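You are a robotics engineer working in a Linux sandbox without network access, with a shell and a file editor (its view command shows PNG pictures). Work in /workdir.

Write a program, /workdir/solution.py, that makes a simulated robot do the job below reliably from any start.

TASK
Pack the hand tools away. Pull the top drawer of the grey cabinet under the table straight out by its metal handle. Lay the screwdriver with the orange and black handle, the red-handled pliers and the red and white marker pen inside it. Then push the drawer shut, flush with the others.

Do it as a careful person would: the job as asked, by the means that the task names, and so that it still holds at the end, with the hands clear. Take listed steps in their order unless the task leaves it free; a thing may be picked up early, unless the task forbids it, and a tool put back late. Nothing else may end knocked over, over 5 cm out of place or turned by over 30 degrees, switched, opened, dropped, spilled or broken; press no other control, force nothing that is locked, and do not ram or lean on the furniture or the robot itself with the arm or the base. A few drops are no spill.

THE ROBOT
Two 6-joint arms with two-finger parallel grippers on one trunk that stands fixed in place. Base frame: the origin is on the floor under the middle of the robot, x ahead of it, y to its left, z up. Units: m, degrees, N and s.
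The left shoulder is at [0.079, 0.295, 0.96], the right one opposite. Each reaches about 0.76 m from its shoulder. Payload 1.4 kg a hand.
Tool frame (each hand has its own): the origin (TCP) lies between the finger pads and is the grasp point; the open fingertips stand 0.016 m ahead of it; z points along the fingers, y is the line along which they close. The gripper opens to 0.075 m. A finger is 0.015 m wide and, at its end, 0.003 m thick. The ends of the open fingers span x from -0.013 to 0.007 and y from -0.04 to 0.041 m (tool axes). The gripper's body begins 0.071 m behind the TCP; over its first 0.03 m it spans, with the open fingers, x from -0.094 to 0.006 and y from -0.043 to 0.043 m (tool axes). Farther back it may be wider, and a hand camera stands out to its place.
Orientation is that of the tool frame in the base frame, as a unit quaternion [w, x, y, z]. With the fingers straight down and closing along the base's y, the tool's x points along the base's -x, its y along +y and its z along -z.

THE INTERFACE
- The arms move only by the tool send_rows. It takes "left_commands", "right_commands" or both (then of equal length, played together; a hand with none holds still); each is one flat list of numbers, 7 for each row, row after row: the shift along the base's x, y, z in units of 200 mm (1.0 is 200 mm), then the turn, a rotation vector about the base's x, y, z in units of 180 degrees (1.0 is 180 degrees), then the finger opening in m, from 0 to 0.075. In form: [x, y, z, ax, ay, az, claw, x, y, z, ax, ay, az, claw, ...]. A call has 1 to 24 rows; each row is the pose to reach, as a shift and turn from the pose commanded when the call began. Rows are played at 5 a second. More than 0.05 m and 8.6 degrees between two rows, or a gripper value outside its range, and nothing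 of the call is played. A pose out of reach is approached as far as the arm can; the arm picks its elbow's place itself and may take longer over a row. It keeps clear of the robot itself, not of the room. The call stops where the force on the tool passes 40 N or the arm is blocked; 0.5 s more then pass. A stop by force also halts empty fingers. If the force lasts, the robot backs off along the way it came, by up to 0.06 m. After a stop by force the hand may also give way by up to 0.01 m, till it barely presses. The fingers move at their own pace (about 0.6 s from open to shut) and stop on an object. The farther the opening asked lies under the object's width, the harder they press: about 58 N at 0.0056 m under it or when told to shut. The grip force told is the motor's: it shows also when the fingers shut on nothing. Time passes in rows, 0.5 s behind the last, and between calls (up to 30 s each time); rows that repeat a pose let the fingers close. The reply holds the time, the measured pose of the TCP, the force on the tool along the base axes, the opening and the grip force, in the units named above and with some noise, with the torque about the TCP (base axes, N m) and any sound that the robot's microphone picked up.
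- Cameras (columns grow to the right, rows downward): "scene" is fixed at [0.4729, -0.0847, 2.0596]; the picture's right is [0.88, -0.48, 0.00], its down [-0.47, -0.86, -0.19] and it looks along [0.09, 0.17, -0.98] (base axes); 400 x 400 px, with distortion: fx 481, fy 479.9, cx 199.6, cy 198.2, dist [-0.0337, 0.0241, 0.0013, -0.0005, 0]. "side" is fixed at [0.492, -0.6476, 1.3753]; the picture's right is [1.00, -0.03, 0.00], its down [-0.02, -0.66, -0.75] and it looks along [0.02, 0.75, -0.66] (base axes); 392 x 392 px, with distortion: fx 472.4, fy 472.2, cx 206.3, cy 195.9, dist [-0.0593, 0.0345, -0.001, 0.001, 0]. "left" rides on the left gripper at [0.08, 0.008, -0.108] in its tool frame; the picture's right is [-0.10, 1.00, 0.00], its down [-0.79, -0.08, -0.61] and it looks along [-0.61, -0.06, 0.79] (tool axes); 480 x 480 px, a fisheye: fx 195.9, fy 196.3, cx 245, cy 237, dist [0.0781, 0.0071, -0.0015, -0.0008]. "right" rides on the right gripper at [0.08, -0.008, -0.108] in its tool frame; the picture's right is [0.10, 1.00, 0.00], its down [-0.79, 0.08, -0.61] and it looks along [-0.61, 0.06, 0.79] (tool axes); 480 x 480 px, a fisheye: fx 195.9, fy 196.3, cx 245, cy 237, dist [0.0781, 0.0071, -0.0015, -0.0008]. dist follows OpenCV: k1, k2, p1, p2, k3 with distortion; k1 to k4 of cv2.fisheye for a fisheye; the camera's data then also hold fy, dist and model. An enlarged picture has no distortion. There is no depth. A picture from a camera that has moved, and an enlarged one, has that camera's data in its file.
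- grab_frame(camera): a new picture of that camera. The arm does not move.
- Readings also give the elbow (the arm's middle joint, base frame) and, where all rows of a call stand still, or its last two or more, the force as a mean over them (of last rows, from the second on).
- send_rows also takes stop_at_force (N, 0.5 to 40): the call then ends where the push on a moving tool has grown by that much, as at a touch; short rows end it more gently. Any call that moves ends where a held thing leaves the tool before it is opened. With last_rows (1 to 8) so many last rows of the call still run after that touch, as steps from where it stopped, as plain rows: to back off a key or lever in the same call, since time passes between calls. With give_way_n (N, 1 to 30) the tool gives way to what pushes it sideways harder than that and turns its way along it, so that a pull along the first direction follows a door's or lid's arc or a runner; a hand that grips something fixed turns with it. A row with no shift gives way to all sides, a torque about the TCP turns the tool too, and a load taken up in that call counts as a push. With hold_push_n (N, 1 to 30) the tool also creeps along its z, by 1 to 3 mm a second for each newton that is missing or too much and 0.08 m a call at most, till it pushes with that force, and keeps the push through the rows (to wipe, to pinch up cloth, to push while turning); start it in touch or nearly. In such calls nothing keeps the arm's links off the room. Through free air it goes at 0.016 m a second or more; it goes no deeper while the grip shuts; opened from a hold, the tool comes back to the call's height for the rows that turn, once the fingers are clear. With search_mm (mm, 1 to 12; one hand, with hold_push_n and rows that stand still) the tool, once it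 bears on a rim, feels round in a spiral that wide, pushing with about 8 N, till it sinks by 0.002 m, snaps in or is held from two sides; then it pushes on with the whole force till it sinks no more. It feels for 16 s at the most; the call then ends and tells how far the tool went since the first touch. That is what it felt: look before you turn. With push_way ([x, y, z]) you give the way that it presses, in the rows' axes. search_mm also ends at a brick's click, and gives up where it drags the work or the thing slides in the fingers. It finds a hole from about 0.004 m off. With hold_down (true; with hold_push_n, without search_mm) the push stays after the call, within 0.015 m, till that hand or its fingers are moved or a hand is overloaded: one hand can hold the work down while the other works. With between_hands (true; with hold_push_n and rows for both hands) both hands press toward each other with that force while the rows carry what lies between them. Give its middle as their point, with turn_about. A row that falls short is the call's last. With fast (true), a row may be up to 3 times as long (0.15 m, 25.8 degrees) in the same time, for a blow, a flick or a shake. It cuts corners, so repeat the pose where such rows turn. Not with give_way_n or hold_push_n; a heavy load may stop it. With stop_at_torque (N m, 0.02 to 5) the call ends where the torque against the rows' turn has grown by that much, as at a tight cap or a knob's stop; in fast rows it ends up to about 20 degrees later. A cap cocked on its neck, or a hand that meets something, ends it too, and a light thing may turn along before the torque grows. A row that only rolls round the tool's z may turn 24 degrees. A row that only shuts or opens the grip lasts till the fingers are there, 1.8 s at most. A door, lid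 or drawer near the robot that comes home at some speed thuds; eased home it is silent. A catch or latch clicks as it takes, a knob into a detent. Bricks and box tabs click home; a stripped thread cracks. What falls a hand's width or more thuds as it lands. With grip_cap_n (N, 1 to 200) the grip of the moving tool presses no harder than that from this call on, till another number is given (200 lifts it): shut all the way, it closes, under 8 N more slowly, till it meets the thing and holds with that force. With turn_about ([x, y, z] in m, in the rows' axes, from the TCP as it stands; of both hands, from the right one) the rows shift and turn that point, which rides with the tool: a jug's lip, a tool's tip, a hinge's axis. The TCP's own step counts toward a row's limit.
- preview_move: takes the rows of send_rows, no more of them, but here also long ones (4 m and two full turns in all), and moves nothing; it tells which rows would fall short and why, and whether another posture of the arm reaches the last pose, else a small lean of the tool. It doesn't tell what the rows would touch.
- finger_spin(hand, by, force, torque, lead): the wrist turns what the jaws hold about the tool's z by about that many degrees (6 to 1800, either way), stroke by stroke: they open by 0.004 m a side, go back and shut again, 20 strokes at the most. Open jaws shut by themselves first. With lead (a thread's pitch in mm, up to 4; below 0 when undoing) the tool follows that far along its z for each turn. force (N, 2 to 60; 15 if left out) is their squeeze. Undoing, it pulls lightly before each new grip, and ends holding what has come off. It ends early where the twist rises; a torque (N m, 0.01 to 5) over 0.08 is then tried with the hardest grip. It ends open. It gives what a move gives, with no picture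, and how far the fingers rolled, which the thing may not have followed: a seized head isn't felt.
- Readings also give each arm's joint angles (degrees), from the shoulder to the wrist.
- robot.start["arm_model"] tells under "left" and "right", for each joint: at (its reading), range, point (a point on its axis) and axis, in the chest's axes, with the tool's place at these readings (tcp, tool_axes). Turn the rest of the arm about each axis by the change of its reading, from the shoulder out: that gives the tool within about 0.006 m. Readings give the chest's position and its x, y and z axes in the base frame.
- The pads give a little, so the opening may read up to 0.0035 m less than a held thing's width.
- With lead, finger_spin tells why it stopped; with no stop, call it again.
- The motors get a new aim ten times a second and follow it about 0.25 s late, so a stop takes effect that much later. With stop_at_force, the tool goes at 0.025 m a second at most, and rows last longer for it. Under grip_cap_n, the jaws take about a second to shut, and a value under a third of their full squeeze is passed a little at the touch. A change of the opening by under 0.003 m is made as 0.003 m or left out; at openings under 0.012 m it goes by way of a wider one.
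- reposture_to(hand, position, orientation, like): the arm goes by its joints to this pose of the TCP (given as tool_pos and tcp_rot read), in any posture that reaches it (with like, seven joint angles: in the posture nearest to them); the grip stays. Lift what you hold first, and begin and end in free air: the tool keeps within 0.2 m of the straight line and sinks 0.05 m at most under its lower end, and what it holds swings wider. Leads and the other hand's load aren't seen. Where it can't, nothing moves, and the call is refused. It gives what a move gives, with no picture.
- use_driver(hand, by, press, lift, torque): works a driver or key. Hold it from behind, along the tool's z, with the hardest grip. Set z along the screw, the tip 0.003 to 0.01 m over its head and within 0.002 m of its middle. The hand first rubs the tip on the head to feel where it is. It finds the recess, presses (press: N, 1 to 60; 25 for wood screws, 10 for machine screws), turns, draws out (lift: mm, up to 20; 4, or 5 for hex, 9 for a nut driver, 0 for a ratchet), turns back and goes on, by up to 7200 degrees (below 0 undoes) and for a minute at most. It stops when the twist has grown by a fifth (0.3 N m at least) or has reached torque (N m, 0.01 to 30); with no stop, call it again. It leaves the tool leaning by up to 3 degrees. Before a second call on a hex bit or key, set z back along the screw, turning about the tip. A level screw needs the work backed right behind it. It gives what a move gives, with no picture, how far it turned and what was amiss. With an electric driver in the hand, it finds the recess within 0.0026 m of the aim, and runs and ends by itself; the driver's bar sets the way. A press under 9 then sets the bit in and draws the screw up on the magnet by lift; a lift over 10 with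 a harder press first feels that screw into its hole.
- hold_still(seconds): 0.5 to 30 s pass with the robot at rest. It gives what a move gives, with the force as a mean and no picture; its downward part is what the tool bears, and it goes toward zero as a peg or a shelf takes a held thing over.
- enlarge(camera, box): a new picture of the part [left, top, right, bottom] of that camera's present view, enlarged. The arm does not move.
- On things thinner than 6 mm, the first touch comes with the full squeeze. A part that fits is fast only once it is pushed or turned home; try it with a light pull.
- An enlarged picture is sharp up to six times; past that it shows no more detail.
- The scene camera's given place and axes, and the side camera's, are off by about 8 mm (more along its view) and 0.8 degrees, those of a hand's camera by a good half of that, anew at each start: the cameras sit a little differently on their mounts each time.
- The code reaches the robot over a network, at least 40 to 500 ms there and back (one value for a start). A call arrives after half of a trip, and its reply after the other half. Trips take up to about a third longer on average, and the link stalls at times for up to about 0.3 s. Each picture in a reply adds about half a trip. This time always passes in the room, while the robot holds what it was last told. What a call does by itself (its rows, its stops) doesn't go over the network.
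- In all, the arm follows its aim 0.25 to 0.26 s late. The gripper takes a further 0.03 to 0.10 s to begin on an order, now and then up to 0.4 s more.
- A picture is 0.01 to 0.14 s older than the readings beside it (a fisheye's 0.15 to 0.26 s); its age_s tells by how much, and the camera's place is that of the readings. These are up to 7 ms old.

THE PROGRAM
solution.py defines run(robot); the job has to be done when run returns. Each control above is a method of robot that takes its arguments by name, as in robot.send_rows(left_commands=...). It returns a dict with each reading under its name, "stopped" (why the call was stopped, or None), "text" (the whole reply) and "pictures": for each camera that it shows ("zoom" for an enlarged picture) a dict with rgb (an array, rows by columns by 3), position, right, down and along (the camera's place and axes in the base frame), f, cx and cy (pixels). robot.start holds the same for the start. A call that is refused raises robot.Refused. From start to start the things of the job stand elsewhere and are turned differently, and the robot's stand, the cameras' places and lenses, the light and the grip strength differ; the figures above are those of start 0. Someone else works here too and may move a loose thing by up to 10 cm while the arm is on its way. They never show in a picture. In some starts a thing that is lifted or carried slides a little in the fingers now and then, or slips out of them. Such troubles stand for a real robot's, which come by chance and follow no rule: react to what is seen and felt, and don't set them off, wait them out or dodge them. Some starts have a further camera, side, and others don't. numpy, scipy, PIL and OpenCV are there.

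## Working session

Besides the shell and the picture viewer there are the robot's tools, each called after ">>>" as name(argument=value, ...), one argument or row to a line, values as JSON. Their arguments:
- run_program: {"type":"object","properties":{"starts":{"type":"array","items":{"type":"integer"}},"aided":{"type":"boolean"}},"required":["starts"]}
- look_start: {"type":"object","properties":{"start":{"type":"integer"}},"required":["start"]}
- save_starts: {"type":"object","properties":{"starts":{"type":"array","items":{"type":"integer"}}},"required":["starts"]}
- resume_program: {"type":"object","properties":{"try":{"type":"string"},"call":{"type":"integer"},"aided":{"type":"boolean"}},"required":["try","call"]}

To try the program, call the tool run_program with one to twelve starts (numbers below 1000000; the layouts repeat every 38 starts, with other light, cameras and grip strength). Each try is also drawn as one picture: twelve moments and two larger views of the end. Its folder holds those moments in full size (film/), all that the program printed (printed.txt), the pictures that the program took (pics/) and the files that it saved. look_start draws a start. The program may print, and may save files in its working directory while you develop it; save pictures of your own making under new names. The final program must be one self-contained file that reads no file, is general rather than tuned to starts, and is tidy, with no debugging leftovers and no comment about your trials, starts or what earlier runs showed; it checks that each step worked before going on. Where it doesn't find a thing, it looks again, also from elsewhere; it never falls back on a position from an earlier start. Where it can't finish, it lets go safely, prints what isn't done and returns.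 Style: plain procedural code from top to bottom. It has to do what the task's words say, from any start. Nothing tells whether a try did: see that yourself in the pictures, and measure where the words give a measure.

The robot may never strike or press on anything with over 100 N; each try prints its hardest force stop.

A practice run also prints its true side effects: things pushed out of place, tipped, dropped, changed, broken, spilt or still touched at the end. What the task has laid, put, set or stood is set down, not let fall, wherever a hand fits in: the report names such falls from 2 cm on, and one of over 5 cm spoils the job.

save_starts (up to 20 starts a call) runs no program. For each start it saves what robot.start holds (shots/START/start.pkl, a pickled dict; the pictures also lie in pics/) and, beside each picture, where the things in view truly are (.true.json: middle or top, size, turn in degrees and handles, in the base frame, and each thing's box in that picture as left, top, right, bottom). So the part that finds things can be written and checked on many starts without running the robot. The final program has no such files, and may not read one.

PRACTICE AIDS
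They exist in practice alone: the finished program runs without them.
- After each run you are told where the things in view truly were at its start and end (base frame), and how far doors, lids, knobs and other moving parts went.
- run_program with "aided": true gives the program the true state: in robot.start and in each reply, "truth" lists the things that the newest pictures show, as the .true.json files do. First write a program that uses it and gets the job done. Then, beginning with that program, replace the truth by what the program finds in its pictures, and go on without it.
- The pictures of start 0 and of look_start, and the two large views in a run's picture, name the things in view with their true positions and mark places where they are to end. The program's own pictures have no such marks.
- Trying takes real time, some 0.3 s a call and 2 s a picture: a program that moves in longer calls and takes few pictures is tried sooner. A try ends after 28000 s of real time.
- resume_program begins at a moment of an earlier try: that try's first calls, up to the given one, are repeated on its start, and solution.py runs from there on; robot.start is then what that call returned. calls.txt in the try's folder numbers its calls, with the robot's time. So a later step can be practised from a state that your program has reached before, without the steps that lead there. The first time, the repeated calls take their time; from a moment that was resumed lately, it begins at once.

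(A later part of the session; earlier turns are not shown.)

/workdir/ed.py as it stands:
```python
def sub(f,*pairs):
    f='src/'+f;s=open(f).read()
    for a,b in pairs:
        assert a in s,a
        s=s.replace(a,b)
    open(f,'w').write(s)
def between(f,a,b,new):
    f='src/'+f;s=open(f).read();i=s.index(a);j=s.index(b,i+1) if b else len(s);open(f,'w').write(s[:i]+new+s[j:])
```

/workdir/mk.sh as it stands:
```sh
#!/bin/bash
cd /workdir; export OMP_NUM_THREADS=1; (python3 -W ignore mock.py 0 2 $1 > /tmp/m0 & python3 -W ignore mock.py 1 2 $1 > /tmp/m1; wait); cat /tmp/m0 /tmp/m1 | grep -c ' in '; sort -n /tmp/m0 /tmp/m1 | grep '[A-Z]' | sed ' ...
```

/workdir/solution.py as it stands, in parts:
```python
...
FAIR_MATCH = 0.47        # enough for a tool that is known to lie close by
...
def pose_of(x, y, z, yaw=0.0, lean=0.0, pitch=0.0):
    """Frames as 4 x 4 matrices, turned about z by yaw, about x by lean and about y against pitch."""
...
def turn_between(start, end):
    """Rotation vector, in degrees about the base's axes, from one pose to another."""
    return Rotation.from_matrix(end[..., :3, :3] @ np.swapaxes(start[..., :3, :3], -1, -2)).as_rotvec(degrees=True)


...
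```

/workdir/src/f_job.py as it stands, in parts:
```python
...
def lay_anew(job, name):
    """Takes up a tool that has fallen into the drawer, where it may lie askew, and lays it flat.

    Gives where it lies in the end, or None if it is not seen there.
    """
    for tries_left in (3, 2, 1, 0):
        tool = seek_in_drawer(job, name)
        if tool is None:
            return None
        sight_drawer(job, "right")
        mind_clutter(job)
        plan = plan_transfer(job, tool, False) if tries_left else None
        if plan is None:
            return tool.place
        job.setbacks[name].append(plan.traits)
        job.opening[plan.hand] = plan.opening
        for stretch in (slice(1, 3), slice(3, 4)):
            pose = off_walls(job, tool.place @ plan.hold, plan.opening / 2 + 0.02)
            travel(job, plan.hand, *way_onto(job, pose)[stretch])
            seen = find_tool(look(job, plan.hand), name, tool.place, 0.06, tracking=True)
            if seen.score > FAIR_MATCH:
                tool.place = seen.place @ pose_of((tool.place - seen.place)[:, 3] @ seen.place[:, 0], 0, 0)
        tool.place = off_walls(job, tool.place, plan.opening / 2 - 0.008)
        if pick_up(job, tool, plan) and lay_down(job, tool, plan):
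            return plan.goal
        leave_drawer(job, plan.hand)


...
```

```bash
cd /workdir && cat src/b_see.py src/b_see2.py src/c_arm.py src/z_dev.py; cat build.sh ev.sh
```

```text
# ---------------------------------------------------------------- seeing

def project(pic, points):
    """Pixels (column, row) of points in the base frame; far off the picture if out of view."""
    rays = np.asarray(points, float) - pic["position"]
    x, y, z = rays @ pic["right"], rays @ pic["down"], rays @ pic["along"]
    k = pic.get("dist", np.zeros(5))
    radius = np.hypot(x, y) + 1e-12
    angle = np.arctan2(radius, z)
    if pic.get("model") == "fisheye":
        seen = angle < 1.08
        scale = angle * np.polyval([k[3], k[2], k[1], k[0], 1], angle ** 2) / radius
        a, b = x * scale, y * scale
    else:
        seen = angle < 1.0
        x, y = x / np.maximum(z, 1e-3), y / np.maximum(z, 1e-3)
        r2 = x * x + y * y
        scale = np.polyval([k[4], k[1], k[0], 1], r2)
        a = x * scale + 2 * k[2] * x * y + k[3] * (r2 + 2 * x * x)
        b = y * scale + 2 * k[3] * x * y + k[2] * (r2 + 2 * y * y)
    pixels = np.stack([pic["f"] * a + pic["cx"], pic.get("fy", pic["f"]) * b + pic["cy"]], -1)
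    return np.where(seen[..., None], pixels, -1e4)


def sample(image, pixels):
    """Values of an image at a two-dimensional array of pixels; zero outside it."""
    return cv2.remap(image, np.float32(pixels), None, cv2.INTER_LINEAR)


def tints(rgb):
    """Redness, yellowness and brightness, on scales that a change of light only shifts."""
    red, green, blue = np.moveaxis(np.log(np.float32(rgb) + 10), -1, 0)
    return np.stack([red - green, green - blue, green], -1)


def level_view(pic, middle, half, z, cell):
    """The picture's tints, redrawn on a square of the level plane at height z."""
    steps = np.arange(-half, half, cell)
    x, y = np.meshgrid(middle[0] + steps, middle[1] + steps)
    pixels = project(pic, np.stack([x, y, np.full_like(x, z)], -1))
    rgb = cv2.GaussianBlur(np.float32(pic["rgb"]), (0, 0), 0.5)
    shown = np.float32(pic.get("shown", np.ones(rgb.shape[:2])))
    return SimpleNamespace(colour=tints(sample(rgb, pixels)), seen=np.float32(sample(shown, pixels) > 0.99),
                           corner=np.asarray(middle[:2]) - half, cell=cell, xy=np.stack([x, y], -1))


def climb(score, start, spread, count=300, rounds=6):
    """Maximises a vectorised score near start by ever narrower random sampling."""
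    rng = np.random.default_rng(0)
    best, mean, cov = start, start, np.diag(np.square(spread))
    for _ in range(rounds):
        trials = np.vstack([best, rng.multivariate_normal(mean, cov, count)])
        scores = score(trials)
        elite = trials[np.argsort(-scores)[:20 + count // 75]]
        best, mean, cov = elite[0], elite.mean(0), 1.3 * np.cov(elite.T)
    return best, scores.max()


def placed(points, places):
    """Points in a tool's own plane, moved to each of the places (x, y, yaw)."""
    places = np.atleast_2d(places)
    turn = np.exp(1j * np.radians(places[:, 2:3]))
    moved = (points[..., 0] + 1j * points[..., 1]) * turn + places[:, :1] + 1j * places[:, 1:2]
    return np.stack([moved.real, moved.imag], -1)


def splayed(name, points, splay):
    """Points of a hinged tool after each of its handles has swung out by a slope."""
    arm = np.sign(points[:, 1:2]) * np.maximum(HINGE_X.get(name, -1) - points[:, :1], 0)
    return points + np.clip(splay, 0, 0.3) * arm * np.eye(points.shape[1])[1]


def tool_pattern(name, ground, cell, rim, eye=UP):
    """Points on a tool and on a rim of ground around it, with the tints that an eye in the tool's frame sees there."""
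    x, y = np.meshgrid(*[np.arange(-(half // cell), half // cell + 1) * cell for half in (0.15, 0.06)])
    slant = (complex(*eye[:2]) - x - 1j * y) / (eye[2] - HALF_HEIGHT[name])
    rgb = np.zeros(x.shape + (3,))
    for grow, height, stroke in product((rim, 0.0), np.linspace(-1, 1, 17) * HALF_HEIGHT[name], STROKES[name]):
        x0, y0, x1, y1, half, colour = stroke
        run, bulge = complex(x1 - x0, y1 - y0), 1 - (height / min(half, HALF_HEIGHT[name])) ** 2
        if bulge > 0:
            local = (x - x0 + 1j * (y - y0) + height * slant - run / 2) * abs(run) / run
            inside = (abs(local.real) < abs(run) / 2 + grow) & (abs(local.imag) < half * np.sqrt(bulge) + grow)
            rgb[inside] = ground if grow else colour
    drawn = rgb[..., 0] > 0
    return np.stack([x[drawn], y[drawn]], -1), tints(rgb[drawn])


def matcher(view, expected):
    """A function that correlates the view with the expected tints, for each of many sets of points."""
    colour, expected = (view.colour - expected.mean(0)) * TINT_WEIGHTS, (expected - expected.mean(0)) * TINT_WEIGHTS
    planes = [plane * view.seen for plane in (1, (colour ** 2).sum(-1), *cv2.split(colour))]
    power = (expected ** 2).sum(1)

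    def likeness(points):
        pixels = np.float32((points - view.corner) / view.cell)
        seen, squares, *found = [sample(plane, pixels) for plane in planes]
        count = seen.sum(1) + 1e-3
        mean, wanted = np.sum(found, -1) / count, expected.T @ seen.T / count
        both = sum(plane @ tint for plane, tint in zip(found, expected.T)) / count - (mean * wanted).sum(0)
        own = squares.sum(1) / count - (mean ** 2).sum(0) + 0.04 * power.mean()
        ideal = seen @ power / count - (wanted ** 2).sum(0) + 1e-5
        share = seen.mean(1) * np.minimum(1, ideal / power.mean())
        return both / np.sqrt(own * ideal) * np.minimum(1, 0.3 + 0.85 * share)

    return likeness


def find_tool(pic, name, near, within, tracking=False):
    """The best match for a tool that lies on the level of the frame near, within a distance of it.

    With tracking, near is where the tool was last seen: it has hardly turned, and has more likely stayed than not.
    A match is x, y, yaw, scale in length, scale in width and splay.
    """
    middle, surface_z, heading = near[:2, 3], near[2, 3], np.degrees(np.arctan2(near[1, 0], near[0, 0]))
    view = level_view(pic, middle, within + 0.12, surface_z + HALF_HEIGHT[name], 0.002)
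    ground = WOOD if surface_z > FRONT_TOP_Z else DRAWER_GREY
    redness = cv2.GaussianBlur(view.colour[..., 0], (0, 0), 1.2)
    redness = (ndimage.white_tophat(redness, 21) * view.seen)[::2, ::2].ravel()
    seeds = view.xy[::2, ::2].reshape(-1, 2)[np.argsort(-redness)[:1500]]

    def pattern(x, y, yaw, cell, rim):
        eye = moved(np.linalg.inv(pose_of(x, y, surface_z, yaw)), [pic["position"]])[0]
        return tool_pattern(name, ground, cell, rim, eye)

    def doubt(middles):
        distance = np.linalg.norm(middles - middle, axis=-1)
        return (distance > within) + 0.12 * tracking * np.minimum(distance / 0.06, 1) ** 2

    def refined(start):
        points, expected = pattern(*start[:3], 0.002, 0.01)
        front = points[:, 0] > 0.014
        parts = [front | ~front] + ([] if tracking else [front, ~front])    # each half on its own tells the way round
        matchers = [matcher(view, expected[part]) for part in parts]

        def fit(trials):
            shapes = placed(splayed(name, points, trials[:, 5:, None]) * trials[:, None, 3:5], trials)
            matches = [likeness(shapes[:, part]) for likeness, part in zip(matchers, parts)]
            return np.mean(matches, axis=0) - ((trials[:, 3:5] - 1) ** 2).sum(1)

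        best, score = climb(fit, start, [0.004, 0.004, 3, 0.04, 0.04, 0.03], count=120)
        return best, score - doubt(best[:2])

    starts, scores, results = [], [], []
    for yaw in heading + (np.arange(-30, 31, 6) if tracking else np.arange(0, 360, 6)):
        points, expected = pattern(*middle, yaw, 0.0066, 0.012)
        likeness = matcher(view, expected)
        for splay in (0, 0.12, 0.24) if name in HINGE_X else (0,):
            outline = placed(splayed(name, np.vstack([ANCHOR[name], points]), splay), [0, 0, yaw])[0]
            middles = seeds - outline[0]
            starts.append(np.c_[middles, np.tile([yaw, 1, 1, splay], (len(seeds), 1))])
            scores.append(likeness(middles[:, None] + outline[1:]) - doubt(middles))
    starts, scores = np.vstack(starts), np.hstack(scores)
    for _ in range(4):
        start = starts[scores.argmax()]
        results.append(refined(start))
        alike = np.cos(np.radians(starts[:, 2] - start[2])) > 0.8
        scores[alike & (np.linalg.norm(starts[:, :2] - start[:2], axis=1) < 0.025)] = -1
    (x, y, yaw, _, _, splay), score = max(results, key=lambda result: result[1])
    return SimpleNamespace(name=name, place=pose_of(x, y, surface_z, yaw), splay=np.clip(splay, 0, 0.3), score=score)


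def find_table_edge(pic):
    """The table's edge that faces the robot: its direction from the base, and its distance."""
    view = level_view(pic, (0.45, 0.1), 0.6, TABLE_Z, 0.003)
    wood = np.float32(view.colour[..., 0] + view.colour[..., 1] > 0.12) * view.seen
    light = view.colour[..., 2] - 2 * view.colour[..., 0]
    away, along = np.meshgrid(np.arange(0.22, 0.6, 0.003), np.arange(-0.6, 0.6, 0.006))
    best = (0.0, None, None)
    for heading in np.arange(-80, 80, 0.5):
        pixels = (placed(np.stack([away, along], -1), [0, 0, heading]) - view.corner) / view.cell
        level, wooden = sample(light, pixels), sample(wood, pixels)
        steps = np.clip(level[:, 2:] - level[:, :-2], -0.2, 0.2) * wooden[:, 2:] * wooden[:, :-2]
        length = steps.sum(0) * 0.006 / 0.2
        if length.max() > best[0]:
            best = (length.max(), heading, away[0, length.argmax() + 1])
    return best


def moved(pose, points):
    """Points given in a frame, or in each of many frames, expressed outside it."""
    return np.asarray(points) @ np.swapaxes(pose[..., :3, :3], -1, -2) + pose[..., None, :3, 3]


def pose_of(x, y, z, yaw=0.0, lean=0.0, pitch=0.0):
    """Frames as 4 x 4 matrices, turned about z by yaw, about x by lean and about y against pitch."""
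    x, y, z, yaw, lean, pitch = np.broadcast_arrays(x, y, z, yaw, lean, pitch)
    turns = Rotation.from_euler("ZXY", np.stack([yaw, lean, -pitch], -1).reshape(-1, 3), degrees=True)
    poses = np.zeros(x.shape + (4, 4))
    poses[..., :3, :3] = turns.as_matrix().reshape(x.shape + (3, 3))
    poses[..., 3] = np.stack([x, y, z, np.ones(x.shape)], -1)
    return poses


def displaced(points, pivot, trials):
    """Points as a hand's readings would have them, for trials of a turn about the pivot and a shift."""
    turns = Rotation.from_rotvec(trials[:, :3], degrees=True).as_matrix()
    return (points + trials[:, None, 3:] - pivot) @ np.swapaxes(turns, 1, 2) + pivot


def find_cabinet(pic, tcp, guess, leeway):
    """Fits the seams round the drawer fronts. Gives the cabinet's frame and the share of seams seen.

    The hand's true tilt differs from its reading, so the fit may also turn the view about the TCP.
    """
    cell, seam_z = 0.0015, FRONT_TOP_Z - DRAWER_PITCH * np.arange(5)
    level = [(-HANDLE_OUT, y, z) for y in np.linspace(-0.92, 0.92, 14) * FRONT_HALF for z in seam_z]
    upright = [(-HANDLE_OUT, y, z) for y in (-FRONT_HALF, FRONT_HALF) for z in np.arange(0.25, 0.68, 0.008)]
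    weights = np.where(np.array(level + upright)[:, 2] <= FRONT_TOP_Z, 1, -1)    # none lie over the top front
    eye, pivot = moved(np.linalg.inv(guess), [pic["position"], tcp])
    y, z = np.meshgrid(np.arange(-0.45, 0.45, cell), np.arange(-0.15, 0.75, cell))
    pixels = project(pic, moved(guess, np.stack([np.full_like(y, -HANDLE_OUT), y, z], -1)))
    flat = np.log(sample(cv2.GaussianBlur(np.float32(pic["rgb"]).mean(2), (0, 0), 0.7), pixels) + 12)
    seams = [ndimage.black_tophat(ndimage.median_filter(flat, along), across)
             for along, across in (((1, 31), (11, 1)), ((31, 1), (1, 9)))]
    spread = np.array([4, 4, 4, 0.02, leeway, 0.015])

    def darkness(maps, trials):
        found = []
        for points, dark in zip((level, upright), maps):
            rays = displaced(points, pivot, trials) - eye
            hits = eye[1:] + rays[..., 1:] * (-HANDLE_OUT - eye[0]) / rays[..., :1]
            found.append(sample(dark, (hits - [y.min(), z.min()]) / cell))
        return np.hstack(found)

    def score(trials):
        return darkness(blurred, trials) @ weights - 0.1 * ((trials / spread) ** 2).sum(1)

    fits = np.random.default_rng(0).normal(size=(81, 6)) * spread
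    for blur, scale in ((5, 1), (2.5, 0.4), (1.2, 0.15)):
        blurred = [cv2.GaussianBlur(np.clip(dark - 0.02, 0, 0.08), (0, 0), blur) * (2 + blur) for dark in seams]
        results = [climb(score, fit, scale * np.array([3, 3, 3, 0.012, 0.015, 0.01]), 200, 8) for fit in fits]
        fits = [fit for fit, _ in sorted(results, key=lambda result: -result[1])[:len(fits) // 3]]
    seen = darkness(seams, fits[0][None])[0] > 0.04
    return guess @ pose_of(*fits[0][3:]), seen[weights > 0].mean()


def find_drawer(pic, tcp, cabinet, pulled):
    """Fits the rim round the open drawer's dark inside. Gives how far across it lies from its supposed place."""
    front = pulled - HANDLE_OUT - FRONT_THICK
    rim = np.array([[(x, side * DRAWER_HALF, DRAWER_WALL_Z), (0, side, 0)]
                    for x in np.linspace(-0.02, front, 30) for side in (-1, 1)]
                   + [[(front, y, FRONT_TOP_Z), (1, 0, 0)] for y in np.linspace(-0.09, 0.09, 15)])
    pivot = moved(np.linalg.inv(cabinet), [tcp])[0]
    light = np.log(cv2.GaussianBlur(np.float32(pic["rgb"][..., 1]), (0, 0), 1.2) + 15)
    shown, spread = np.float32(pic["shown"]), np.array([4, 4, 4, 0.02, 0.02, 0.012])

    def contrast(trials):
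        inner, outer = [project(pic, moved(cabinet, displaced(rim[:, 0] + gap * rim[:, 1], pivot, trials)))
                        for gap in (0.002 - width, 0.002 + width)]
        steps = np.clip(sample(light, outer) - sample(light, inner), -0.3, 0.7)
        return (steps * sample(shown, inner) * sample(shown, outer)).sum(1) - 0.3 * ((trials / spread) ** 2).sum(1)

    fit = np.zeros(6)
    for width, scale in ((0.02, 1), (0.008, 0.5), (0.004, 0.2)):
        fit, score = climb(contrast, fit, scale * spread, 400, 8)
    return fit[4] if score > 0.15 * len(rim) else 0.0


def find_mount(pic, pose, gap):
    """How far a hand's camera sits from its given place, in the tool frame, told by the dark fingers' outline.

    Also gives the contrast along that outline, which says how far to trust it.
    """
    edge = ndimage.zoom(FINGER_OUTLINE, (6, 1), order=1, mode="nearest") + [0, gap / 2, 0]
    edges = moved(pose, [edge, edge[::-1] * [1, -1, 1]])
    runs = np.diff(project(pic, edges), axis=1).reshape(-1, 2)
    lengths = np.linalg.norm(runs, axis=1)
    inward = 1.5 * runs[:, ::-1] * [1, -1] / lengths[:, None]
    middles = (edges[:, 1:] + edges[:, :-1]).reshape(-1, 3) / 2
    light = np.log(cv2.GaussianBlur(np.float32(pic["rgb"][..., 0]), (0, 0), 1.0) + 10)

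    def contrast(trials):
        pixels = project(pic, middles - (trials @ pose[:3, :3].T)[:, None])
        steps = np.clip(sample(light, pixels - inward) - sample(light, pixels + inward), -0.5, 0.7)
        return np.average(steps, axis=1, weights=lengths)

    return climb(contrast, np.zeros(3), [0.004, 0.003, 0.005], count=600)


# ---------------------------------------------------------------- the arms' geometry

def joints_for(hand, poses):
    """Joint angles that come nearest to the poses of a hand, and whether they reach them."""
    x, y, z = np.moveaxis(poses[..., :3, :3], -1, 0)
    wrist = poses[..., :3, 3] - poses[..., :3, :3] @ WRIST_TO_TCP - ARM_BASE * [1, SIDE[hand], 1]
    swing = np.arctan2(wrist[..., 1], wrist[..., 0])
    cos, sin = np.cos(swing), np.sin(swing)
    dip = np.pi - np.arctan2(z[..., 0] * cos + z[..., 1] * sin, -z[..., 2])
    out = np.hypot(wrist[..., 0], wrist[..., 1]) - SHOULDER_OUT - WRIST * np.sin(dip)
    up = wrist[..., 2] - WRIST * np.cos(dip)
    chord, lower = np.clip(np.hypot(out, up), 0.05, LONGEST_CHORD), np.hypot(FOREARM, ELBOW_OFFSET)
    shoulder = np.arctan2(out, up) - np.arccos((UPPER_ARM ** 2 + chord ** 2 - lower ** 2) / (2 * UPPER_ARM * chord))
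    elbow = np.arccos((chord ** 2 - UPPER_ARM ** 2 - lower ** 2) / (2 * UPPER_ARM * lower))
    elbow = elbow + np.arctan2(ELBOW_OFFSET, FOREARM)
    normal = np.stack([-np.cos(dip) * cos, -np.cos(dip) * sin, np.sin(dip)], -1)
    yaw = np.arcsin(np.clip(z[..., 1] * cos - z[..., 0] * sin, -1, 1))
    roll = np.arctan2((y * normal).sum(-1), -(x * normal).sum(-1))
    joints = np.degrees(np.stack([swing, shoulder, elbow, dip - shoulder - elbow, yaw, roll], -1))
    allowed = np.clip(joints, LOWEST, HIGHEST)
    return allowed, (allowed == joints).all(-1) & (chord == np.hypot(out, up))


def arm_at(hand, joints):
    """The hand's poses at these joint angles, and the middles of balls along the arm."""
    swing, shoulder, elbow, pitch, yaw, roll = np.moveaxis(np.radians(joints), -1, 0)[..., None]
    out = np.cos(swing) * [1, 0, 0] + np.sin(swing) * [0, 1, 0]
    sideways = np.cross(UP, out)

    def way(dip):
        return out * np.sin(dip) + UP * np.cos(dip)

    bend = ARM_BASE * [1, SIDE[hand], 1] + SHOULDER_OUT * out + UPPER_ARM * way(shoulder)
    knuckle = bend + ELBOW_OFFSET * way(shoulder + elbow - np.pi / 2)
    cuff = knuckle + FOREARM * way(shoulder + elbow)
    ahead, normal = way(shoulder + elbow + pitch), way(shoulder + elbow + pitch - np.pi / 2)
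    wrist, beside = cuff + WRIST * ahead, sideways * np.cos(yaw) - ahead * np.sin(yaw)
    poses = np.tile(np.eye(4), out.shape[:-1] + (1, 1))
    poses[..., :3, 0] = beside * np.sin(roll) - normal * np.cos(roll)
    poses[..., :3, 1] = beside * np.cos(roll) + normal * np.sin(roll)
    poses[..., :3, 2] = ahead * np.cos(yaw) + sideways * np.sin(yaw)
    poses[..., :3, 3] = wrist + poses[..., :3, :3] @ WRIST_TO_TCP
    forearm = [start + share * (cuff - start) for start in (bend, knuckle) for share in (0, 0.35, 0.6, 0.8)]
    return poses, np.stack(forearm + [cuff, wrist + 0.062 * normal], -2)


def pose_at(hand, joints):
    return arm_at(hand, joints)[0]


def finger_balls(opening, side):
    return (FINGER_BALLS + [0, opening / 2, 0, 0]) * [1, side, 1, 1]


def tool_balls(name):
    """A tool's shape as balls in its own frame, whose origin lies on the surface under it."""
    balls = []
    for x0, y0, x1, y1, half, _ in STROKES[name]:
        inset = min(half, (x1 - x0) / 2)
        for x, y in np.linspace((x0 + inset, y0), (x1 - inset, y1), 1 + int((x1 - x0) / 0.03)):
            balls.append((x, y, HALF_HEIGHT[name], half))
    return np.array(balls)


def load_balls(name):
    """The room that a held tool may take up, since it never sits quite where it was meant to."""
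    balls = tool_balls(name)
    ends = [balls[side * balls[:, 0] == (side * balls[:, 0]).max()] + [side * 0.02, 0, 0, 0] for side in (-1, 1)]
    return np.vstack([balls, *ends])


def furniture_boxes(pulled):
    """The table, the cabinet and its drawer as boxes (low corner, high corner) in the cabinet's frame."""
    front, wall = pulled - HANDLE_OUT, DRAWER_HALF + 0.01
    return np.array([[(-2, -2, TABLE_Z - 0.03), (TABLE_LIP, 2, TABLE_Z)],
                     [(-2, -wall, 0), (front, wall, DRAWER_FLOOR_Z)],
                     [(-2, -2, FRONT_TOP_Z), (-HANDLE_OUT, 2, TABLE_Z - 0.03)],
                     [(-2, DRAWER_HALF, 0), (front, wall, DRAWER_WALL_Z)],
                     [(-2, -wall, 0), (front, -DRAWER_HALF, DRAWER_WALL_Z)],
                     [(front - FRONT_THICK, -FRONT_HALF, 0), (front, FRONT_HALF, FRONT_TOP_Z)],
                     [(-2, -wall, 0), (front - FRONT_THICK - DRAWER_DEEP, wall, DRAWER_WALL_Z)]])


def box_distance(points, boxes):
    """Distance of points to the nearest box; below zero inside one."""
    nearest, coordinates = np.inf, np.moveaxis(points, -1, 0).reshape(3, -1)
    for low, high in boxes[..., None]:
        outside = np.maximum(low - coordinates, coordinates - high)
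        nearest = np.minimum(nearest, np.sqrt((np.maximum(outside, 0) ** 2).sum(0)) + np.minimum(outside.max(0), 0))
    return nearest.reshape(points.shape[:-1])


def body_balls(hand, joints, opening, load=()):
    """Middles and radii of the balls of an arm, its hand and the hand's load."""
    poses, arm = arm_at(hand, joints)
    own = np.vstack([finger_balls(opening, 1), finger_balls(opening, -1), BODY_BALLS, *load])
    return np.concatenate([moved(poses, own[:, :3]), arm], -2), np.r_[own[:, 3], np.full(arm.shape[-2], 0.034)]


def in_cabinet(job, points):
    """Points of the base frame, expressed in the cabinet's frame."""
    return (points - job.cabinet[:3, 3]) @ job.cabinet[:3, :3]


def in_drawer(poses):
    return poses[..., 2, 3] < FRONT_TOP_Z


def off_walls(job, pose, margin):
    """A pose in the drawer, shifted as far as it takes to keep a margin from the sides and the front."""
    spot = in_cabinet(job, pose[:3, 3])
    limits = np.array([job.pulled - HANDLE_OUT - FRONT_THICK, DRAWER_HALF, np.inf]) - margin
    return shifted(pose, job.cabinet[:3, :3] @ (np.clip(spot, -limits, limits) - spot))


def clearance(job, middles, radii):
    """Free room between each ball and the furniture or the robot's trunk."""
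    furniture = box_distance(in_cabinet(job, middles), furniture_boxes(job.pulled))
    return np.minimum(furniture, box_distance(middles, ROBOT_BOXES)) - radii


def crowding(room, wished):
    """A cost that grows as the room around the balls falls short of the wished room."""
    return (np.maximum(1 - room / wished, 0) ** 2).sum(-1)


# ---- dev wrapper
import pickle as _pk, time as _tm, traceback as _tb
np.set_printoptions(precision=1, suppress=True, linewidth=220)
_D = SimpleNamespace(n=0, truth={}, job=None, name=None, plan=None)
_EXTRA = True
_N = {'screwdriver': 'cross screwdriver', 'pliers': 'pliers', 'marker': 'marker pen'}
def _log(*a):
    with open('log.txt', 'a') as f: print(*a, file=f)
def _fmt(v):
    if isinstance(v, np.ndarray) and v.shape == (4, 4):
        return f"<{v[0,3]:.3f},{v[1,3]:.3f},{v[2,3]:.3f},{np.degrees(np.arctan2(v[1,0],v[0,0])):.0f}>"
    if isinstance(v, SimpleNamespace):
        if hasattr(v, 'robot'): _D.job = v; return ''
        if hasattr(v, 'hold'): return f"[{v.hand} {' '.join(str(k) for k in v.traits[1:])} {v.cost:.1f} goal{_fmt(np.linalg.inv(_D.job.cabinet)@v.goal)}]"
        if hasattr(v, 'splay'): return f'{v.name[:3]} {v.score:.2f}' + (f' sp{v.splay:.2f}' if v.name == 'pliers' else '')
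        return 'ns'
    if isinstance(v, dict): return 'pic'
    if isinstance(v, (tuple, list)): return '(' + ' '.join(_fmt(x) for x in v) + ')'
    if isinstance(v, (float, np.floating)): return f'{v:.3f}'
    if isinstance(v, np.ndarray): return _fmt(v.tolist()) if v.size <= 6 else 'arr'
    return str(v)
class _Spy:
    def __init__(s, r): s.r = r; s.start = r.start; s.Refused = r.Refused; s.note(r.start)
    def note(s, r):
        for t in r.get('truth', []):
            o = _D.truth.get(t['name']); _D.truth[t['name']] = t
            if o and t['name'] in ('cross screwdriver','pliers','marker pen','hex key','sponge','parts brush') and 'centre' in t and _D.job and (min(_D.job.opening.values()) > 0 or (t['name'] != _N.get(_D.name) and _D.plan)) and np.linalg.norm(np.subtract(t['centre'], o['centre'])) > 0.008:
                _log('## moved', _D.n, t['name'], np.subtract(t['centre'], o['centre']) * 1000, t.get('yaw', 0) - o.get('yaw', 0))
    def __getattr__(s, k):
        def f(**kw):
            r = getattr(s.r, k)(**kw); _D.n += 1; s.note(r)
            if k == 'send_rows':
                h = 'left' if 'left_commands' in kw else 'right'; rows = np.reshape(kw[h + '_commands'], (-1, 7))
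                aim = _D.job.aim[h][:3, 3] + rows[-1, :3] * .2; p = np.array(r[h + '_tool_pos'])
                extra = {a: b for a, b in r.items() if a not in s.start and 'mean' not in a and 'allow' not in a and a != 'stops so far' and 'hardest' not in a}
                _log(f"      .{_D.n} {h[0]}{len(rows)} t{r['clock']}", p * 1000, 'lag', (p - aim) * 1000, 'rot', turn_between(_D.job.aim[h], _read_pose(SimpleNamespace(reading=r), h)) - rows[-1, 3:6] * 180, 'F', np.array(r[h + '_force']), 'gap', r[h + '_finger_gap'], r[h + '_grip_force'], np.delete(r[h + '_joint angles'], 2).round().astype(int))
                t = _D.truth.get(_N.get(_D.name))
                if t and rows[-1, 6] == 0 and _D.plan and _D.plan.hand == h:
                    e = _read_pose(SimpleNamespace(reading=r), h) @ np.linalg.inv(_D.plan.hold)
                    _log('      .  inhand', moved(np.linalg.inv(e), [t['centre']])[0] * 1000, round((t.get('yaw', 0) - np.degrees(np.arctan2(e[1, 0], e[0, 0])) + 180) % 360 - 180), t.get('tilt'))
                if r['stopped'] or extra: _log('!!', _D.n, '/'.join(f.name for f in _tb.extract_stack()[-9:-2] if f.name != 'f'), str(r['stopped'] or extra)[:70])
            return r
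        return f
def _true(n):
    t = _D.truth.get(n)
    return _fmt(np.linalg.inv(_D.truth['H']) @ pose_of(*t['centre'], t.get('yaw', 0))) + f"t{t.get('tilt')}" if t and 'H' in _D.truth else ''
def _wrap(name):
    g = globals()[name]
    def f(*a, **kw):
        if name == 'pack_tool': _D.name = a[1]
        if name == 'pick_up': _D.plan = a[2]
        if name == 'shut_drawer': _D.plan = None; _log('IN', *[_true(n) for n in (*_N.values(), 'hex key')], _D.truth.get('top drawer', {}).get('now'))
        r = g(*a, **kw); more = ''
        if name == 'lay_down': more = 'TRUE' + _true(_N[a[1].name])
        if name == 'look':
            _pk.dump(dict(pic=r, reading=_D.job.reading, truth=dict(_D.truth), cabinet=_D.job.cabinet, pulled=_D.job.pulled), open(f'p{_D.n:03d}_{a[1]}.pkl', 'wb')); _D.cam = a[1]; return r
        if name == 'find_tool':
            t = _D.truth.get(_N[a[1]]); more = _D.cam[0] + ('D' if r.place[2, 3] < .6 else '') + (' ERR' + _fmt(np.linalg.inv(pose_of(*t['centre'], t.get('yaw', 0))) @ r.place) if t else _fmt(r.place))
        if name == 'find_cabinet' and 'H' in _D.truth: more = 'ERR' + _fmt(np.linalg.inv(_D.truth['H']) @ r[0])
        if name == 'open_drawer': more = _fmt(_D.job.pulled) + f" true {_D.truth.get('top drawer', {}).get('now')}"
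        if name == 'push_home': more = _fmt(in_cabinet(a[0], tcp_of(a[0], 'right')))
        _log(_D.n, name, _fmt(r), more); return r
    globals()[name] = f
for _n in ('look find_tool find_cabinet find_drawer find_mount find_table_edge plan_transfer feel_down still_there pick_up lay_down pack_tool open_drawer shut_drawer push_home').split():
    if _n in globals(): _wrap(_n)
_read_pose = read_pose
def read_pose(job, hand):
    _D.job = job; return _read_pose(job, hand)
_run = run
def run(robot):
    spy = _Spy(robot); t = _tm.process_time()
    if 'top drawer' in _D.truth: _D.truth['H'] = pose_of(*_D.truth['top drawer']['handles'][0][:2], 0, -135)
    try: _run(spy)
    except Exception: _log(_tb.format_exc()); print(_tb.format_exc()[-400:])
    _log('cpu', round(_tm.process_time() - t), 'calls', _D.n)
#!/bin/bash
cd /workdir; cat src/[a-y]*.py > sol_dev.py
if [ "$1" = final ]; then grep -v '#DBG' sol_dev.py > solution.py; else cat sol_dev.py src/z_dev.py > solution.py; fi
python3 -m py_compile solution.py
#!/bin/bash
# unusual events of a run
for d in runs/$1_start*; do echo "== ${d#*start} $(grep -c find_cabinet $d/log.txt)cab $(grep -c pick_up $d/log.txt)pick $(grep '^IN' $d/log.txt | sed 's/0\././g;s/,\.5[0-9]*,/,/g;s/t[0-9]*//g') $(grep push_home $d/log.txt | grep -v '!!'| cut -d' ' -f3-)"; grep -E '^!!|False|## moved|Error' $d/log.txt | grep -v "push_home.*click" | awk -F'[][]' '/moved/{split($2,a," "); if (a[1]*a[1]+a[2]*a[2]+a[3]*a[3]<400) next} {print "   " $0}' | sed 's/  */ /g;s/0\././g' | cut -c1-150; done
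```

```bash
cd /workdir && python3 - <<'E'
from ed import *
sub('f_job.py',("""            if seen.score > FAIR_MATCH:
                tool.place = seen.place @ pose_of((tool""","""            if seen.score > FAIR_MATCH and abs(turn_between(tool.place, seen.place)[2]) < 15:
                tool.place = seen.place @ pose_of((tool"""))
E
cat exp/anew.py; ./build.sh && cat exp/anew.py >> solution.py; grep -h find_tool runs/05[2-5]*/log.txt | grep 'rD' | head -60
```

```text
def _exp(robot):
    job = SimpleNamespace(robot=robot, reading=robot.start, cabinet=np.eye(4), pulled=0.29, packed={}, setbacks={name: [] for name in STROKES}, table_things=np.empty((0, 3)),
                          opening=dict.fromkeys(SIDE, 0.075), mount=dict.fromkeys(SIDE, (np.zeros(3), 0.42)))
    job.reading = robot.hold_still(seconds=0.5)
    job.aim = {hand: read_pose(job, hand) for hand in SIDE}
    look(job, 'scene')
    t = _D.truth['top drawer']; job.pulled = t['now']
    job.cabinet = _D.truth['H'] = pose_of(*t['handles'][0][:2], 0, -135) @ pose_of(-t['now'], 0, 0)
    job.track = [(0, 0, HANDLE_Z)]
    for n in ('screwdriver', 'pliers'):
        t = _D.truth[_N[n]]; job.packed[n] = np.linalg.inv(job.cabinet) @ pose_of(*t['centre'][:2], DRAWER_FLOOR_Z, t['yaw'])
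    for hand in SIDE: leave_drawer(job, hand)
    pack_tool(job, 'marker')
    shut_drawer(job); let_go(job)
_run = _exp
23 find_tool mar 0.84 rD ERR<0.017,0.000,-0.009,3>
26 find_tool mar 0.79 rD ERR<0.007,-0.000,-0.009,1>
29 find_tool mar 0.74 rD ERR<0.000,-0.002,-0.009,4>
40 find_tool mar 0.80 rD ERR<0.005,0.001,-0.009,4>
78 find_tool scr 0.74 rD ERR<0.021,0.000,-0.012,4>
81 find_tool scr 0.74 rD ERR<0.011,0.003,-0.012,4>
84 find_tool scr 0.78 rD ERR<0.006,0.007,-0.012,4>
242 find_tool pli 0.68 sp0.06 rD ERR<0.021,0.020,-0.051,-3>
245 find_tool pli 0.72 sp0.10 rD ERR<0.040,0.016,-0.051,-3>
248 find_tool pli 0.40 sp0.19 rD ERR<0.051,0.017,-0.051,-10>
382 find_tool mar 0.61 rD ERR<0.017,0.019,-0.016,4>
385 find_tool mar 0.63 rD ERR<0.011,0.014,-0.016,5>
388 find_tool mar 0.63 rD ERR<0.010,0.012,-0.016,6>
77 find_tool scr 0.73 rD ERR<0.004,0.020,-0.012,-3>
80 find_tool scr 0.70 rD ERR<-0.001,0.015,-0.012,-3>
83 find_tool scr 0.51 rD ERR<-0.004,0.014,-0.012,-2>
217 find_tool pli 0.72 sp0.00 rD ERR<0.004,0.032,-0.008,-0>
220 find_tool pli 0.76 sp0.01 rD ERR<0.005,0.031,-0.008,-1>
223 find_tool pli 0.59 sp0.19 rD ERR<0.009,0.035,-0.008,-10>
242 find_tool pli 0.71 sp0.00 rD ERR<0.002,0.032,-0.008,-1>
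245 find_tool pli 0.77 sp0.01 rD ERR<0.002,0.032,-0.008,-2>
248 find_tool pli 0.76 sp0.02 rD ERR<0.003,0.030,-0.008,-2>
338 find_tool mar 0.71 rD ERR<-0.027,-0.010,-0.024,0>
341 find_tool mar 0.70 rD ERR<-0.031,-0.007,-0.024,0>
344 find_tool mar 0.69 rD ERR<-0.041,-0.005,-0.024,1>
73 find_tool scr 0.73 rD ERR<0.007,-0.009,-0.010,2>
76 find_tool scr 0.75 rD ERR<0.007,-0.001,-0.010,4>
79 find_tool scr 0.75 rD ERR<0.005,0.003,-0.010,4>
171 find_tool pli 0.64 sp0.00 rD ERR<0.006,-0.001,-0.049,5>
174 find_tool pli 0.60 sp0.00 rD ERR<-0.002,0.002,-0.049,3>
177 find_tool pli 0.43 sp0.00 rD ERR<-0.018,0.011,-0.049,13>
260 find_tool mar 0.63 rD ERR<-0.010,0.008,-0.022,2>
263 find_tool mar 0.68 rD ERR<-0.004,0.003,-0.022,0>
266 find_tool mar 0.65 rD ERR<-0.000,-0.000,-0.022,1>
276 find_tool mar 0.64 rD ERR<-0.010,0.010,-0.021,2>
279 find_tool mar 0.68 rD ERR<-0.005,0.003,-0.021,1>
282 find_tool mar 0.64 rD ERR<-0.000,-0.001,-0.021,2>
337 find_tool mar 0.56 rD ERR<-0.048,0.049,-0.014,20>
340 find_tool mar 0.56 rD ERR<-0.010,0.008,-0.014,-1>
78 find_tool scr 0.77 rD ERR<-0.028,0.010,-0.015,3>
81 find_tool scr 0.77 rD ERR<-0.026,0.008,-0.015,3>
84 find_tool scr 0.71 rD ERR<-0.022,0.005,-0.015,1>
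173 find_tool pli 0.55 sp0.00 rD ERR<0.011,0.005,-0.047,-9>
176 find_tool pli 0.46 sp0.01 rD ERR<-0.007,-0.001,-0.047,-17>
179 find_tool pli 0.30 sp0.10 rD ERR<-0.018,-0.010,-0.047,-19>
267 find_tool mar 0.67 rD ERR<0.026,-0.001,-0.008,2>
270 find_tool mar 0.64 rD ERR<0.022,0.000,-0.008,1>
273 find_tool mar 0.71 rD ERR<0.018,0.002,-0.008,1>
22 find_tool mar 0.64 rD ERR<-0.011,0.007,-0.022,4>
27 find_tool mar 0.67 rD ERR<-0.004,0.005,-0.022,1>
30 find_tool mar 0.55 rD ERR<-0.047,0.027,-0.022,29>
42 find_tool mar 0.63 rD ERR<-0.011,0.008,-0.020,1>
47 find_tool mar 0.71 rD ERR<-0.004,0.005,-0.020,-0>
50 find_tool mar 0.48 rD ERR<-0.047,0.030,-0.020,25>
62 find_tool mar 0.63 rD ERR<-0.012,0.008,-0.020,1>
67 find_tool mar 0.69 rD ERR<-0.005,0.005,-0.020,0>
70 find_tool mar 0.54 rD ERR<-0.048,0.027,-0.020,29>
84 find_tool mar 0.63 rD ERR<-0.012,0.009,-0.020,2>
```

>>> resume_program(
  try="054_start413",
  call=238,
  aided=true,
)

```text
start 413: the program ran to its end; ended at 669 s after 92 calls; force stops 1, the hardest at 40 N; side effects: marker was dropped, not set down; pliers was dropped, not set down; screwdriver was dropped, not set down; cross screwdriver was let fall 29 cm into its place; pliers was let fall 20 cm into its place; marker pen was let fall 29 cm into its place; picture: runs/056_start413/film.png
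truly, at the start (base frame, m): top drawer middle [0.585, 0.203, 0.537], slid to 0.0 (shut 0.0, open 0.315); cross screwdriver middle [0.421, 0.365, 0.775], turned 105.0 degrees; pliers middle [0.646, 0.572, 0.768], turned -113.0 degrees; marker pen middle [0.499, 0.247, 0.769], turned 48.0 degrees; parts brush middle [0.559, 0.474, 0.768], turned -37.0 degrees; scorched armature middle [0.401, 0.658, 0.768], turned -53.0 degrees; rear wheelset middle [0.454, 0.66, 0.769], turned -70.0 degrees; split tyre middle [0.382, 0.686, 0.767], turned -45.0 degrees; parts tray middle [0.421, 0.675, 0.767], turned -45.0 degrees
truly, at the end (base frame, m): top drawer middle [0.585, 0.203, 0.537], slid to -0.0 (shut 0.0, open 0.315); cross screwdriver middle [0.604, 0.247, 0.526], turned -133.0 degrees; pliers middle [0.612, 0.152, 0.527], turned -114.0 degrees; parts box latch middle [0.209, 0.845, 0.782], turned to 13.0 degrees (shut 0.0, open 110.0); brush holder middle [0.277, 0.837, 0.769], turned -45.0 degrees; parts box lid middle [0.235, 0.869, 0.786], turned to 6.8 degrees (shut 0.0, open 172.0); slot car chassis middle [0.248, 0.863, 0.771], turned -45.0 degrees; motor end bell middle [0.202, 0.882, 0.773], turned -42.0 degrees; parts box middle [0.235, 0.867, 0.77], turned -45.0 degrees; body clip middle [0.284, 0.85, 0.769], turned -45.0 degrees; parts tray middle [0.421, 0.675, 0.767], turned -45.0 degrees; slot car chassis middle [0.256, 0.87, 0.771], turned -45.0 degrees; slot car chassis middle [0.263, 0.877, 0.771], turned -45.0 degrees; rear axle middle [0.213, 0.908, 0.773], turned -58.0 degrees; rear wheelset middle [0.454, 0.66, 0.769], turned -70.0 degrees
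truly, parts that move: top drawer slides from 0 (shut) to 315 (open) mm: 0 at the start, 0 to 276.7 on the way, -0 at the end; parts box latch turns from 0 (shut) to 110 (open) degrees: 13 at the start, 13 to 13 on the way, 13 at the end; parts box lid turns from 0 (shut) to 172 (open) degrees: 6.8 at the start, 6.8 to 6.8 on the way, 6.8 at the end; armature tester button slides from 0 (shut) to 3 (open) mm: -0 at the start, -0 to -0 on the way, -0 at the end; gauss meter button slides from 0 (shut) to 3 (open) mm: -0 at the start, -0 to -0 on the way, -0 at the end; second drawer slides from 0 (shut) to 315 (open) mm: 0 at the start, 0 to 0 on the way, 0 at the end; third drawer slides from 0 (shut) to 315 (open) mm: 0 at the start, 0 to 0 on the way, 0 at the end; fourth drawer slides from 0 (shut) to 315 (open) mm: 0 at the start, 0 to 0 on the way, 0 at the end
```

```bash
cd /workdir && grep -v '^      \.' runs/056_start413/log.txt | cut -c1-170
```

```text
5 find_mount ((-0.005 -0.003 0.003) 0.579) 
5 find_tool mar 0.33 l ERR<0.060,0.226,0.222,23>
8 find_mount ((-0.004 -0.003 0.001) 0.403) 
8 find_tool mar 0.39 l ERR<0.002,0.161,0.222,24>
11 find_mount ((-0.004 -0.003 0.001) 0.490) 
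11 find_tool mar 0.33 l ERR<-0.006,0.131,0.222,-41>
14 find_mount ((-0.004 -0.003 0.001) 0.642) 
14 find_tool mar 0.38 l ERR<0.119,0.216,0.222,-89>
17 find_mount ((-0.005 -0.003 0.003) 0.644) 
17 find_tool mar 0.37 l ERR<0.808,0.629,0.222,-16>
22 find_mount ((-0.005 -0.001 0.008) 0.547) 
22 find_tool mar 0.63 rD ERR<-0.011,0.007,-0.022,3>
24 find_mount ((-0.005 -0.001 0.008) 0.544) 
24 find_drawer -0.010 
24 plan_transfer [right 0 1 10 10 6.0 goal<0.100,-0.050,0.516,180>] 
27 find_mount ((-0.001 0.038 0.005) 0.160) 
27 find_tool mar 0.66 rD ERR<-0.003,0.005,-0.022,1>
30 find_mount ((-0.004 -0.000 0.007) 0.194) 
30 find_tool mar 0.55 rD ERR<-0.047,0.027,-0.022,29>
33 feel_down 0.037 
36 pick_up False 
40 find_mount ((-0.005 -0.001 0.008) 0.537) 
40 find_tool mar 0.64 rD ERR<-0.012,0.007,-0.020,3>
42 find_mount ((-0.005 -0.001 0.007) 0.541) 
42 find_drawer 0.000 
42 plan_transfer [right 0 1 15 10 7.1 goal<0.100,-0.050,0.516,180>] 
45 find_mount ((-0.004 0.004 0.002) 0.134) 
45 find_tool mar 0.69 rD ERR<-0.005,0.007,-0.020,1>
48 find_mount ((-0.006 -0.000 0.011) 0.222) 
48 find_tool mar 0.53 rD ERR<-0.046,0.029,-0.020,27>
51 feel_down 0.039 
54 pick_up False 
58 find_mount ((-0.005 -0.001 0.008) 0.546) 
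58 find_tool mar 0.64 rD ERR<-0.012,0.007,-0.020,3>
60 find_mount ((-0.005 -0.001 0.008) 0.546) 
60 find_drawer -0.001 
60 plan_transfer [right 0 2 15 5 5.9 goal<0.120,-0.040,0.516,150>] 
63 find_mount ((-0.005 0.006 0.012) 0.129) 
63 find_tool mar 0.69 rD ERR<-0.005,0.005,-0.020,0>
66 find_mount ((-0.005 -0.001 0.009) 0.193) 
66 find_tool mar 0.48 rD ERR<-0.048,0.031,-0.020,24>
69 feel_down 0.039 
72 pick_up False 
76 find_mount ((-0.005 -0.001 0.008) 0.533) 
76 find_tool mar 0.63 rD ERR<-0.012,0.007,-0.020,3>
78 find_mount ((-0.005 -0.001 0.008) 0.533) 
78 find_drawer -0.004 
78 pack_tool None 
IN <0.074,-0.017,0.526,2>t137 <0.136,0.056,0.527,21>t10 <0.129,0.090,0.536,180>t122 <0.152,0.008,0.518,106>t0 0.2767
!! 86 _exp/shut_drawer/push_home/nudge/reach {'heard': 'click'}
!! 89 _exp/shut_drawer/push_home/nudge/reach stopped in row 2 (right hand): the force on the tool passed its limit 
89 push_home True (-0.023 0.084 0.572)
90 shut_drawer True 
cpu 39 calls 92
```

```bash
cd /workdir && ./mk.sh | head -1; ./build.sh final && cp solution.py final_v5.py && rm -rf src_v5 && cp -r src src_v5 && awk 'length>120' solution.py | wc -l; grep -nE 'truth|open\(|pickle|DBG|_log' solution.py; python3 -m pyflakes solution.py 2>&1 | head; md5sum solution.py; wc -l solution.py
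```

```text
38
0
python3.13: No module named pyflakes
0f5d0f9d06ac36e833cbc078dea342bd  solution.py
1231 solution.py
```

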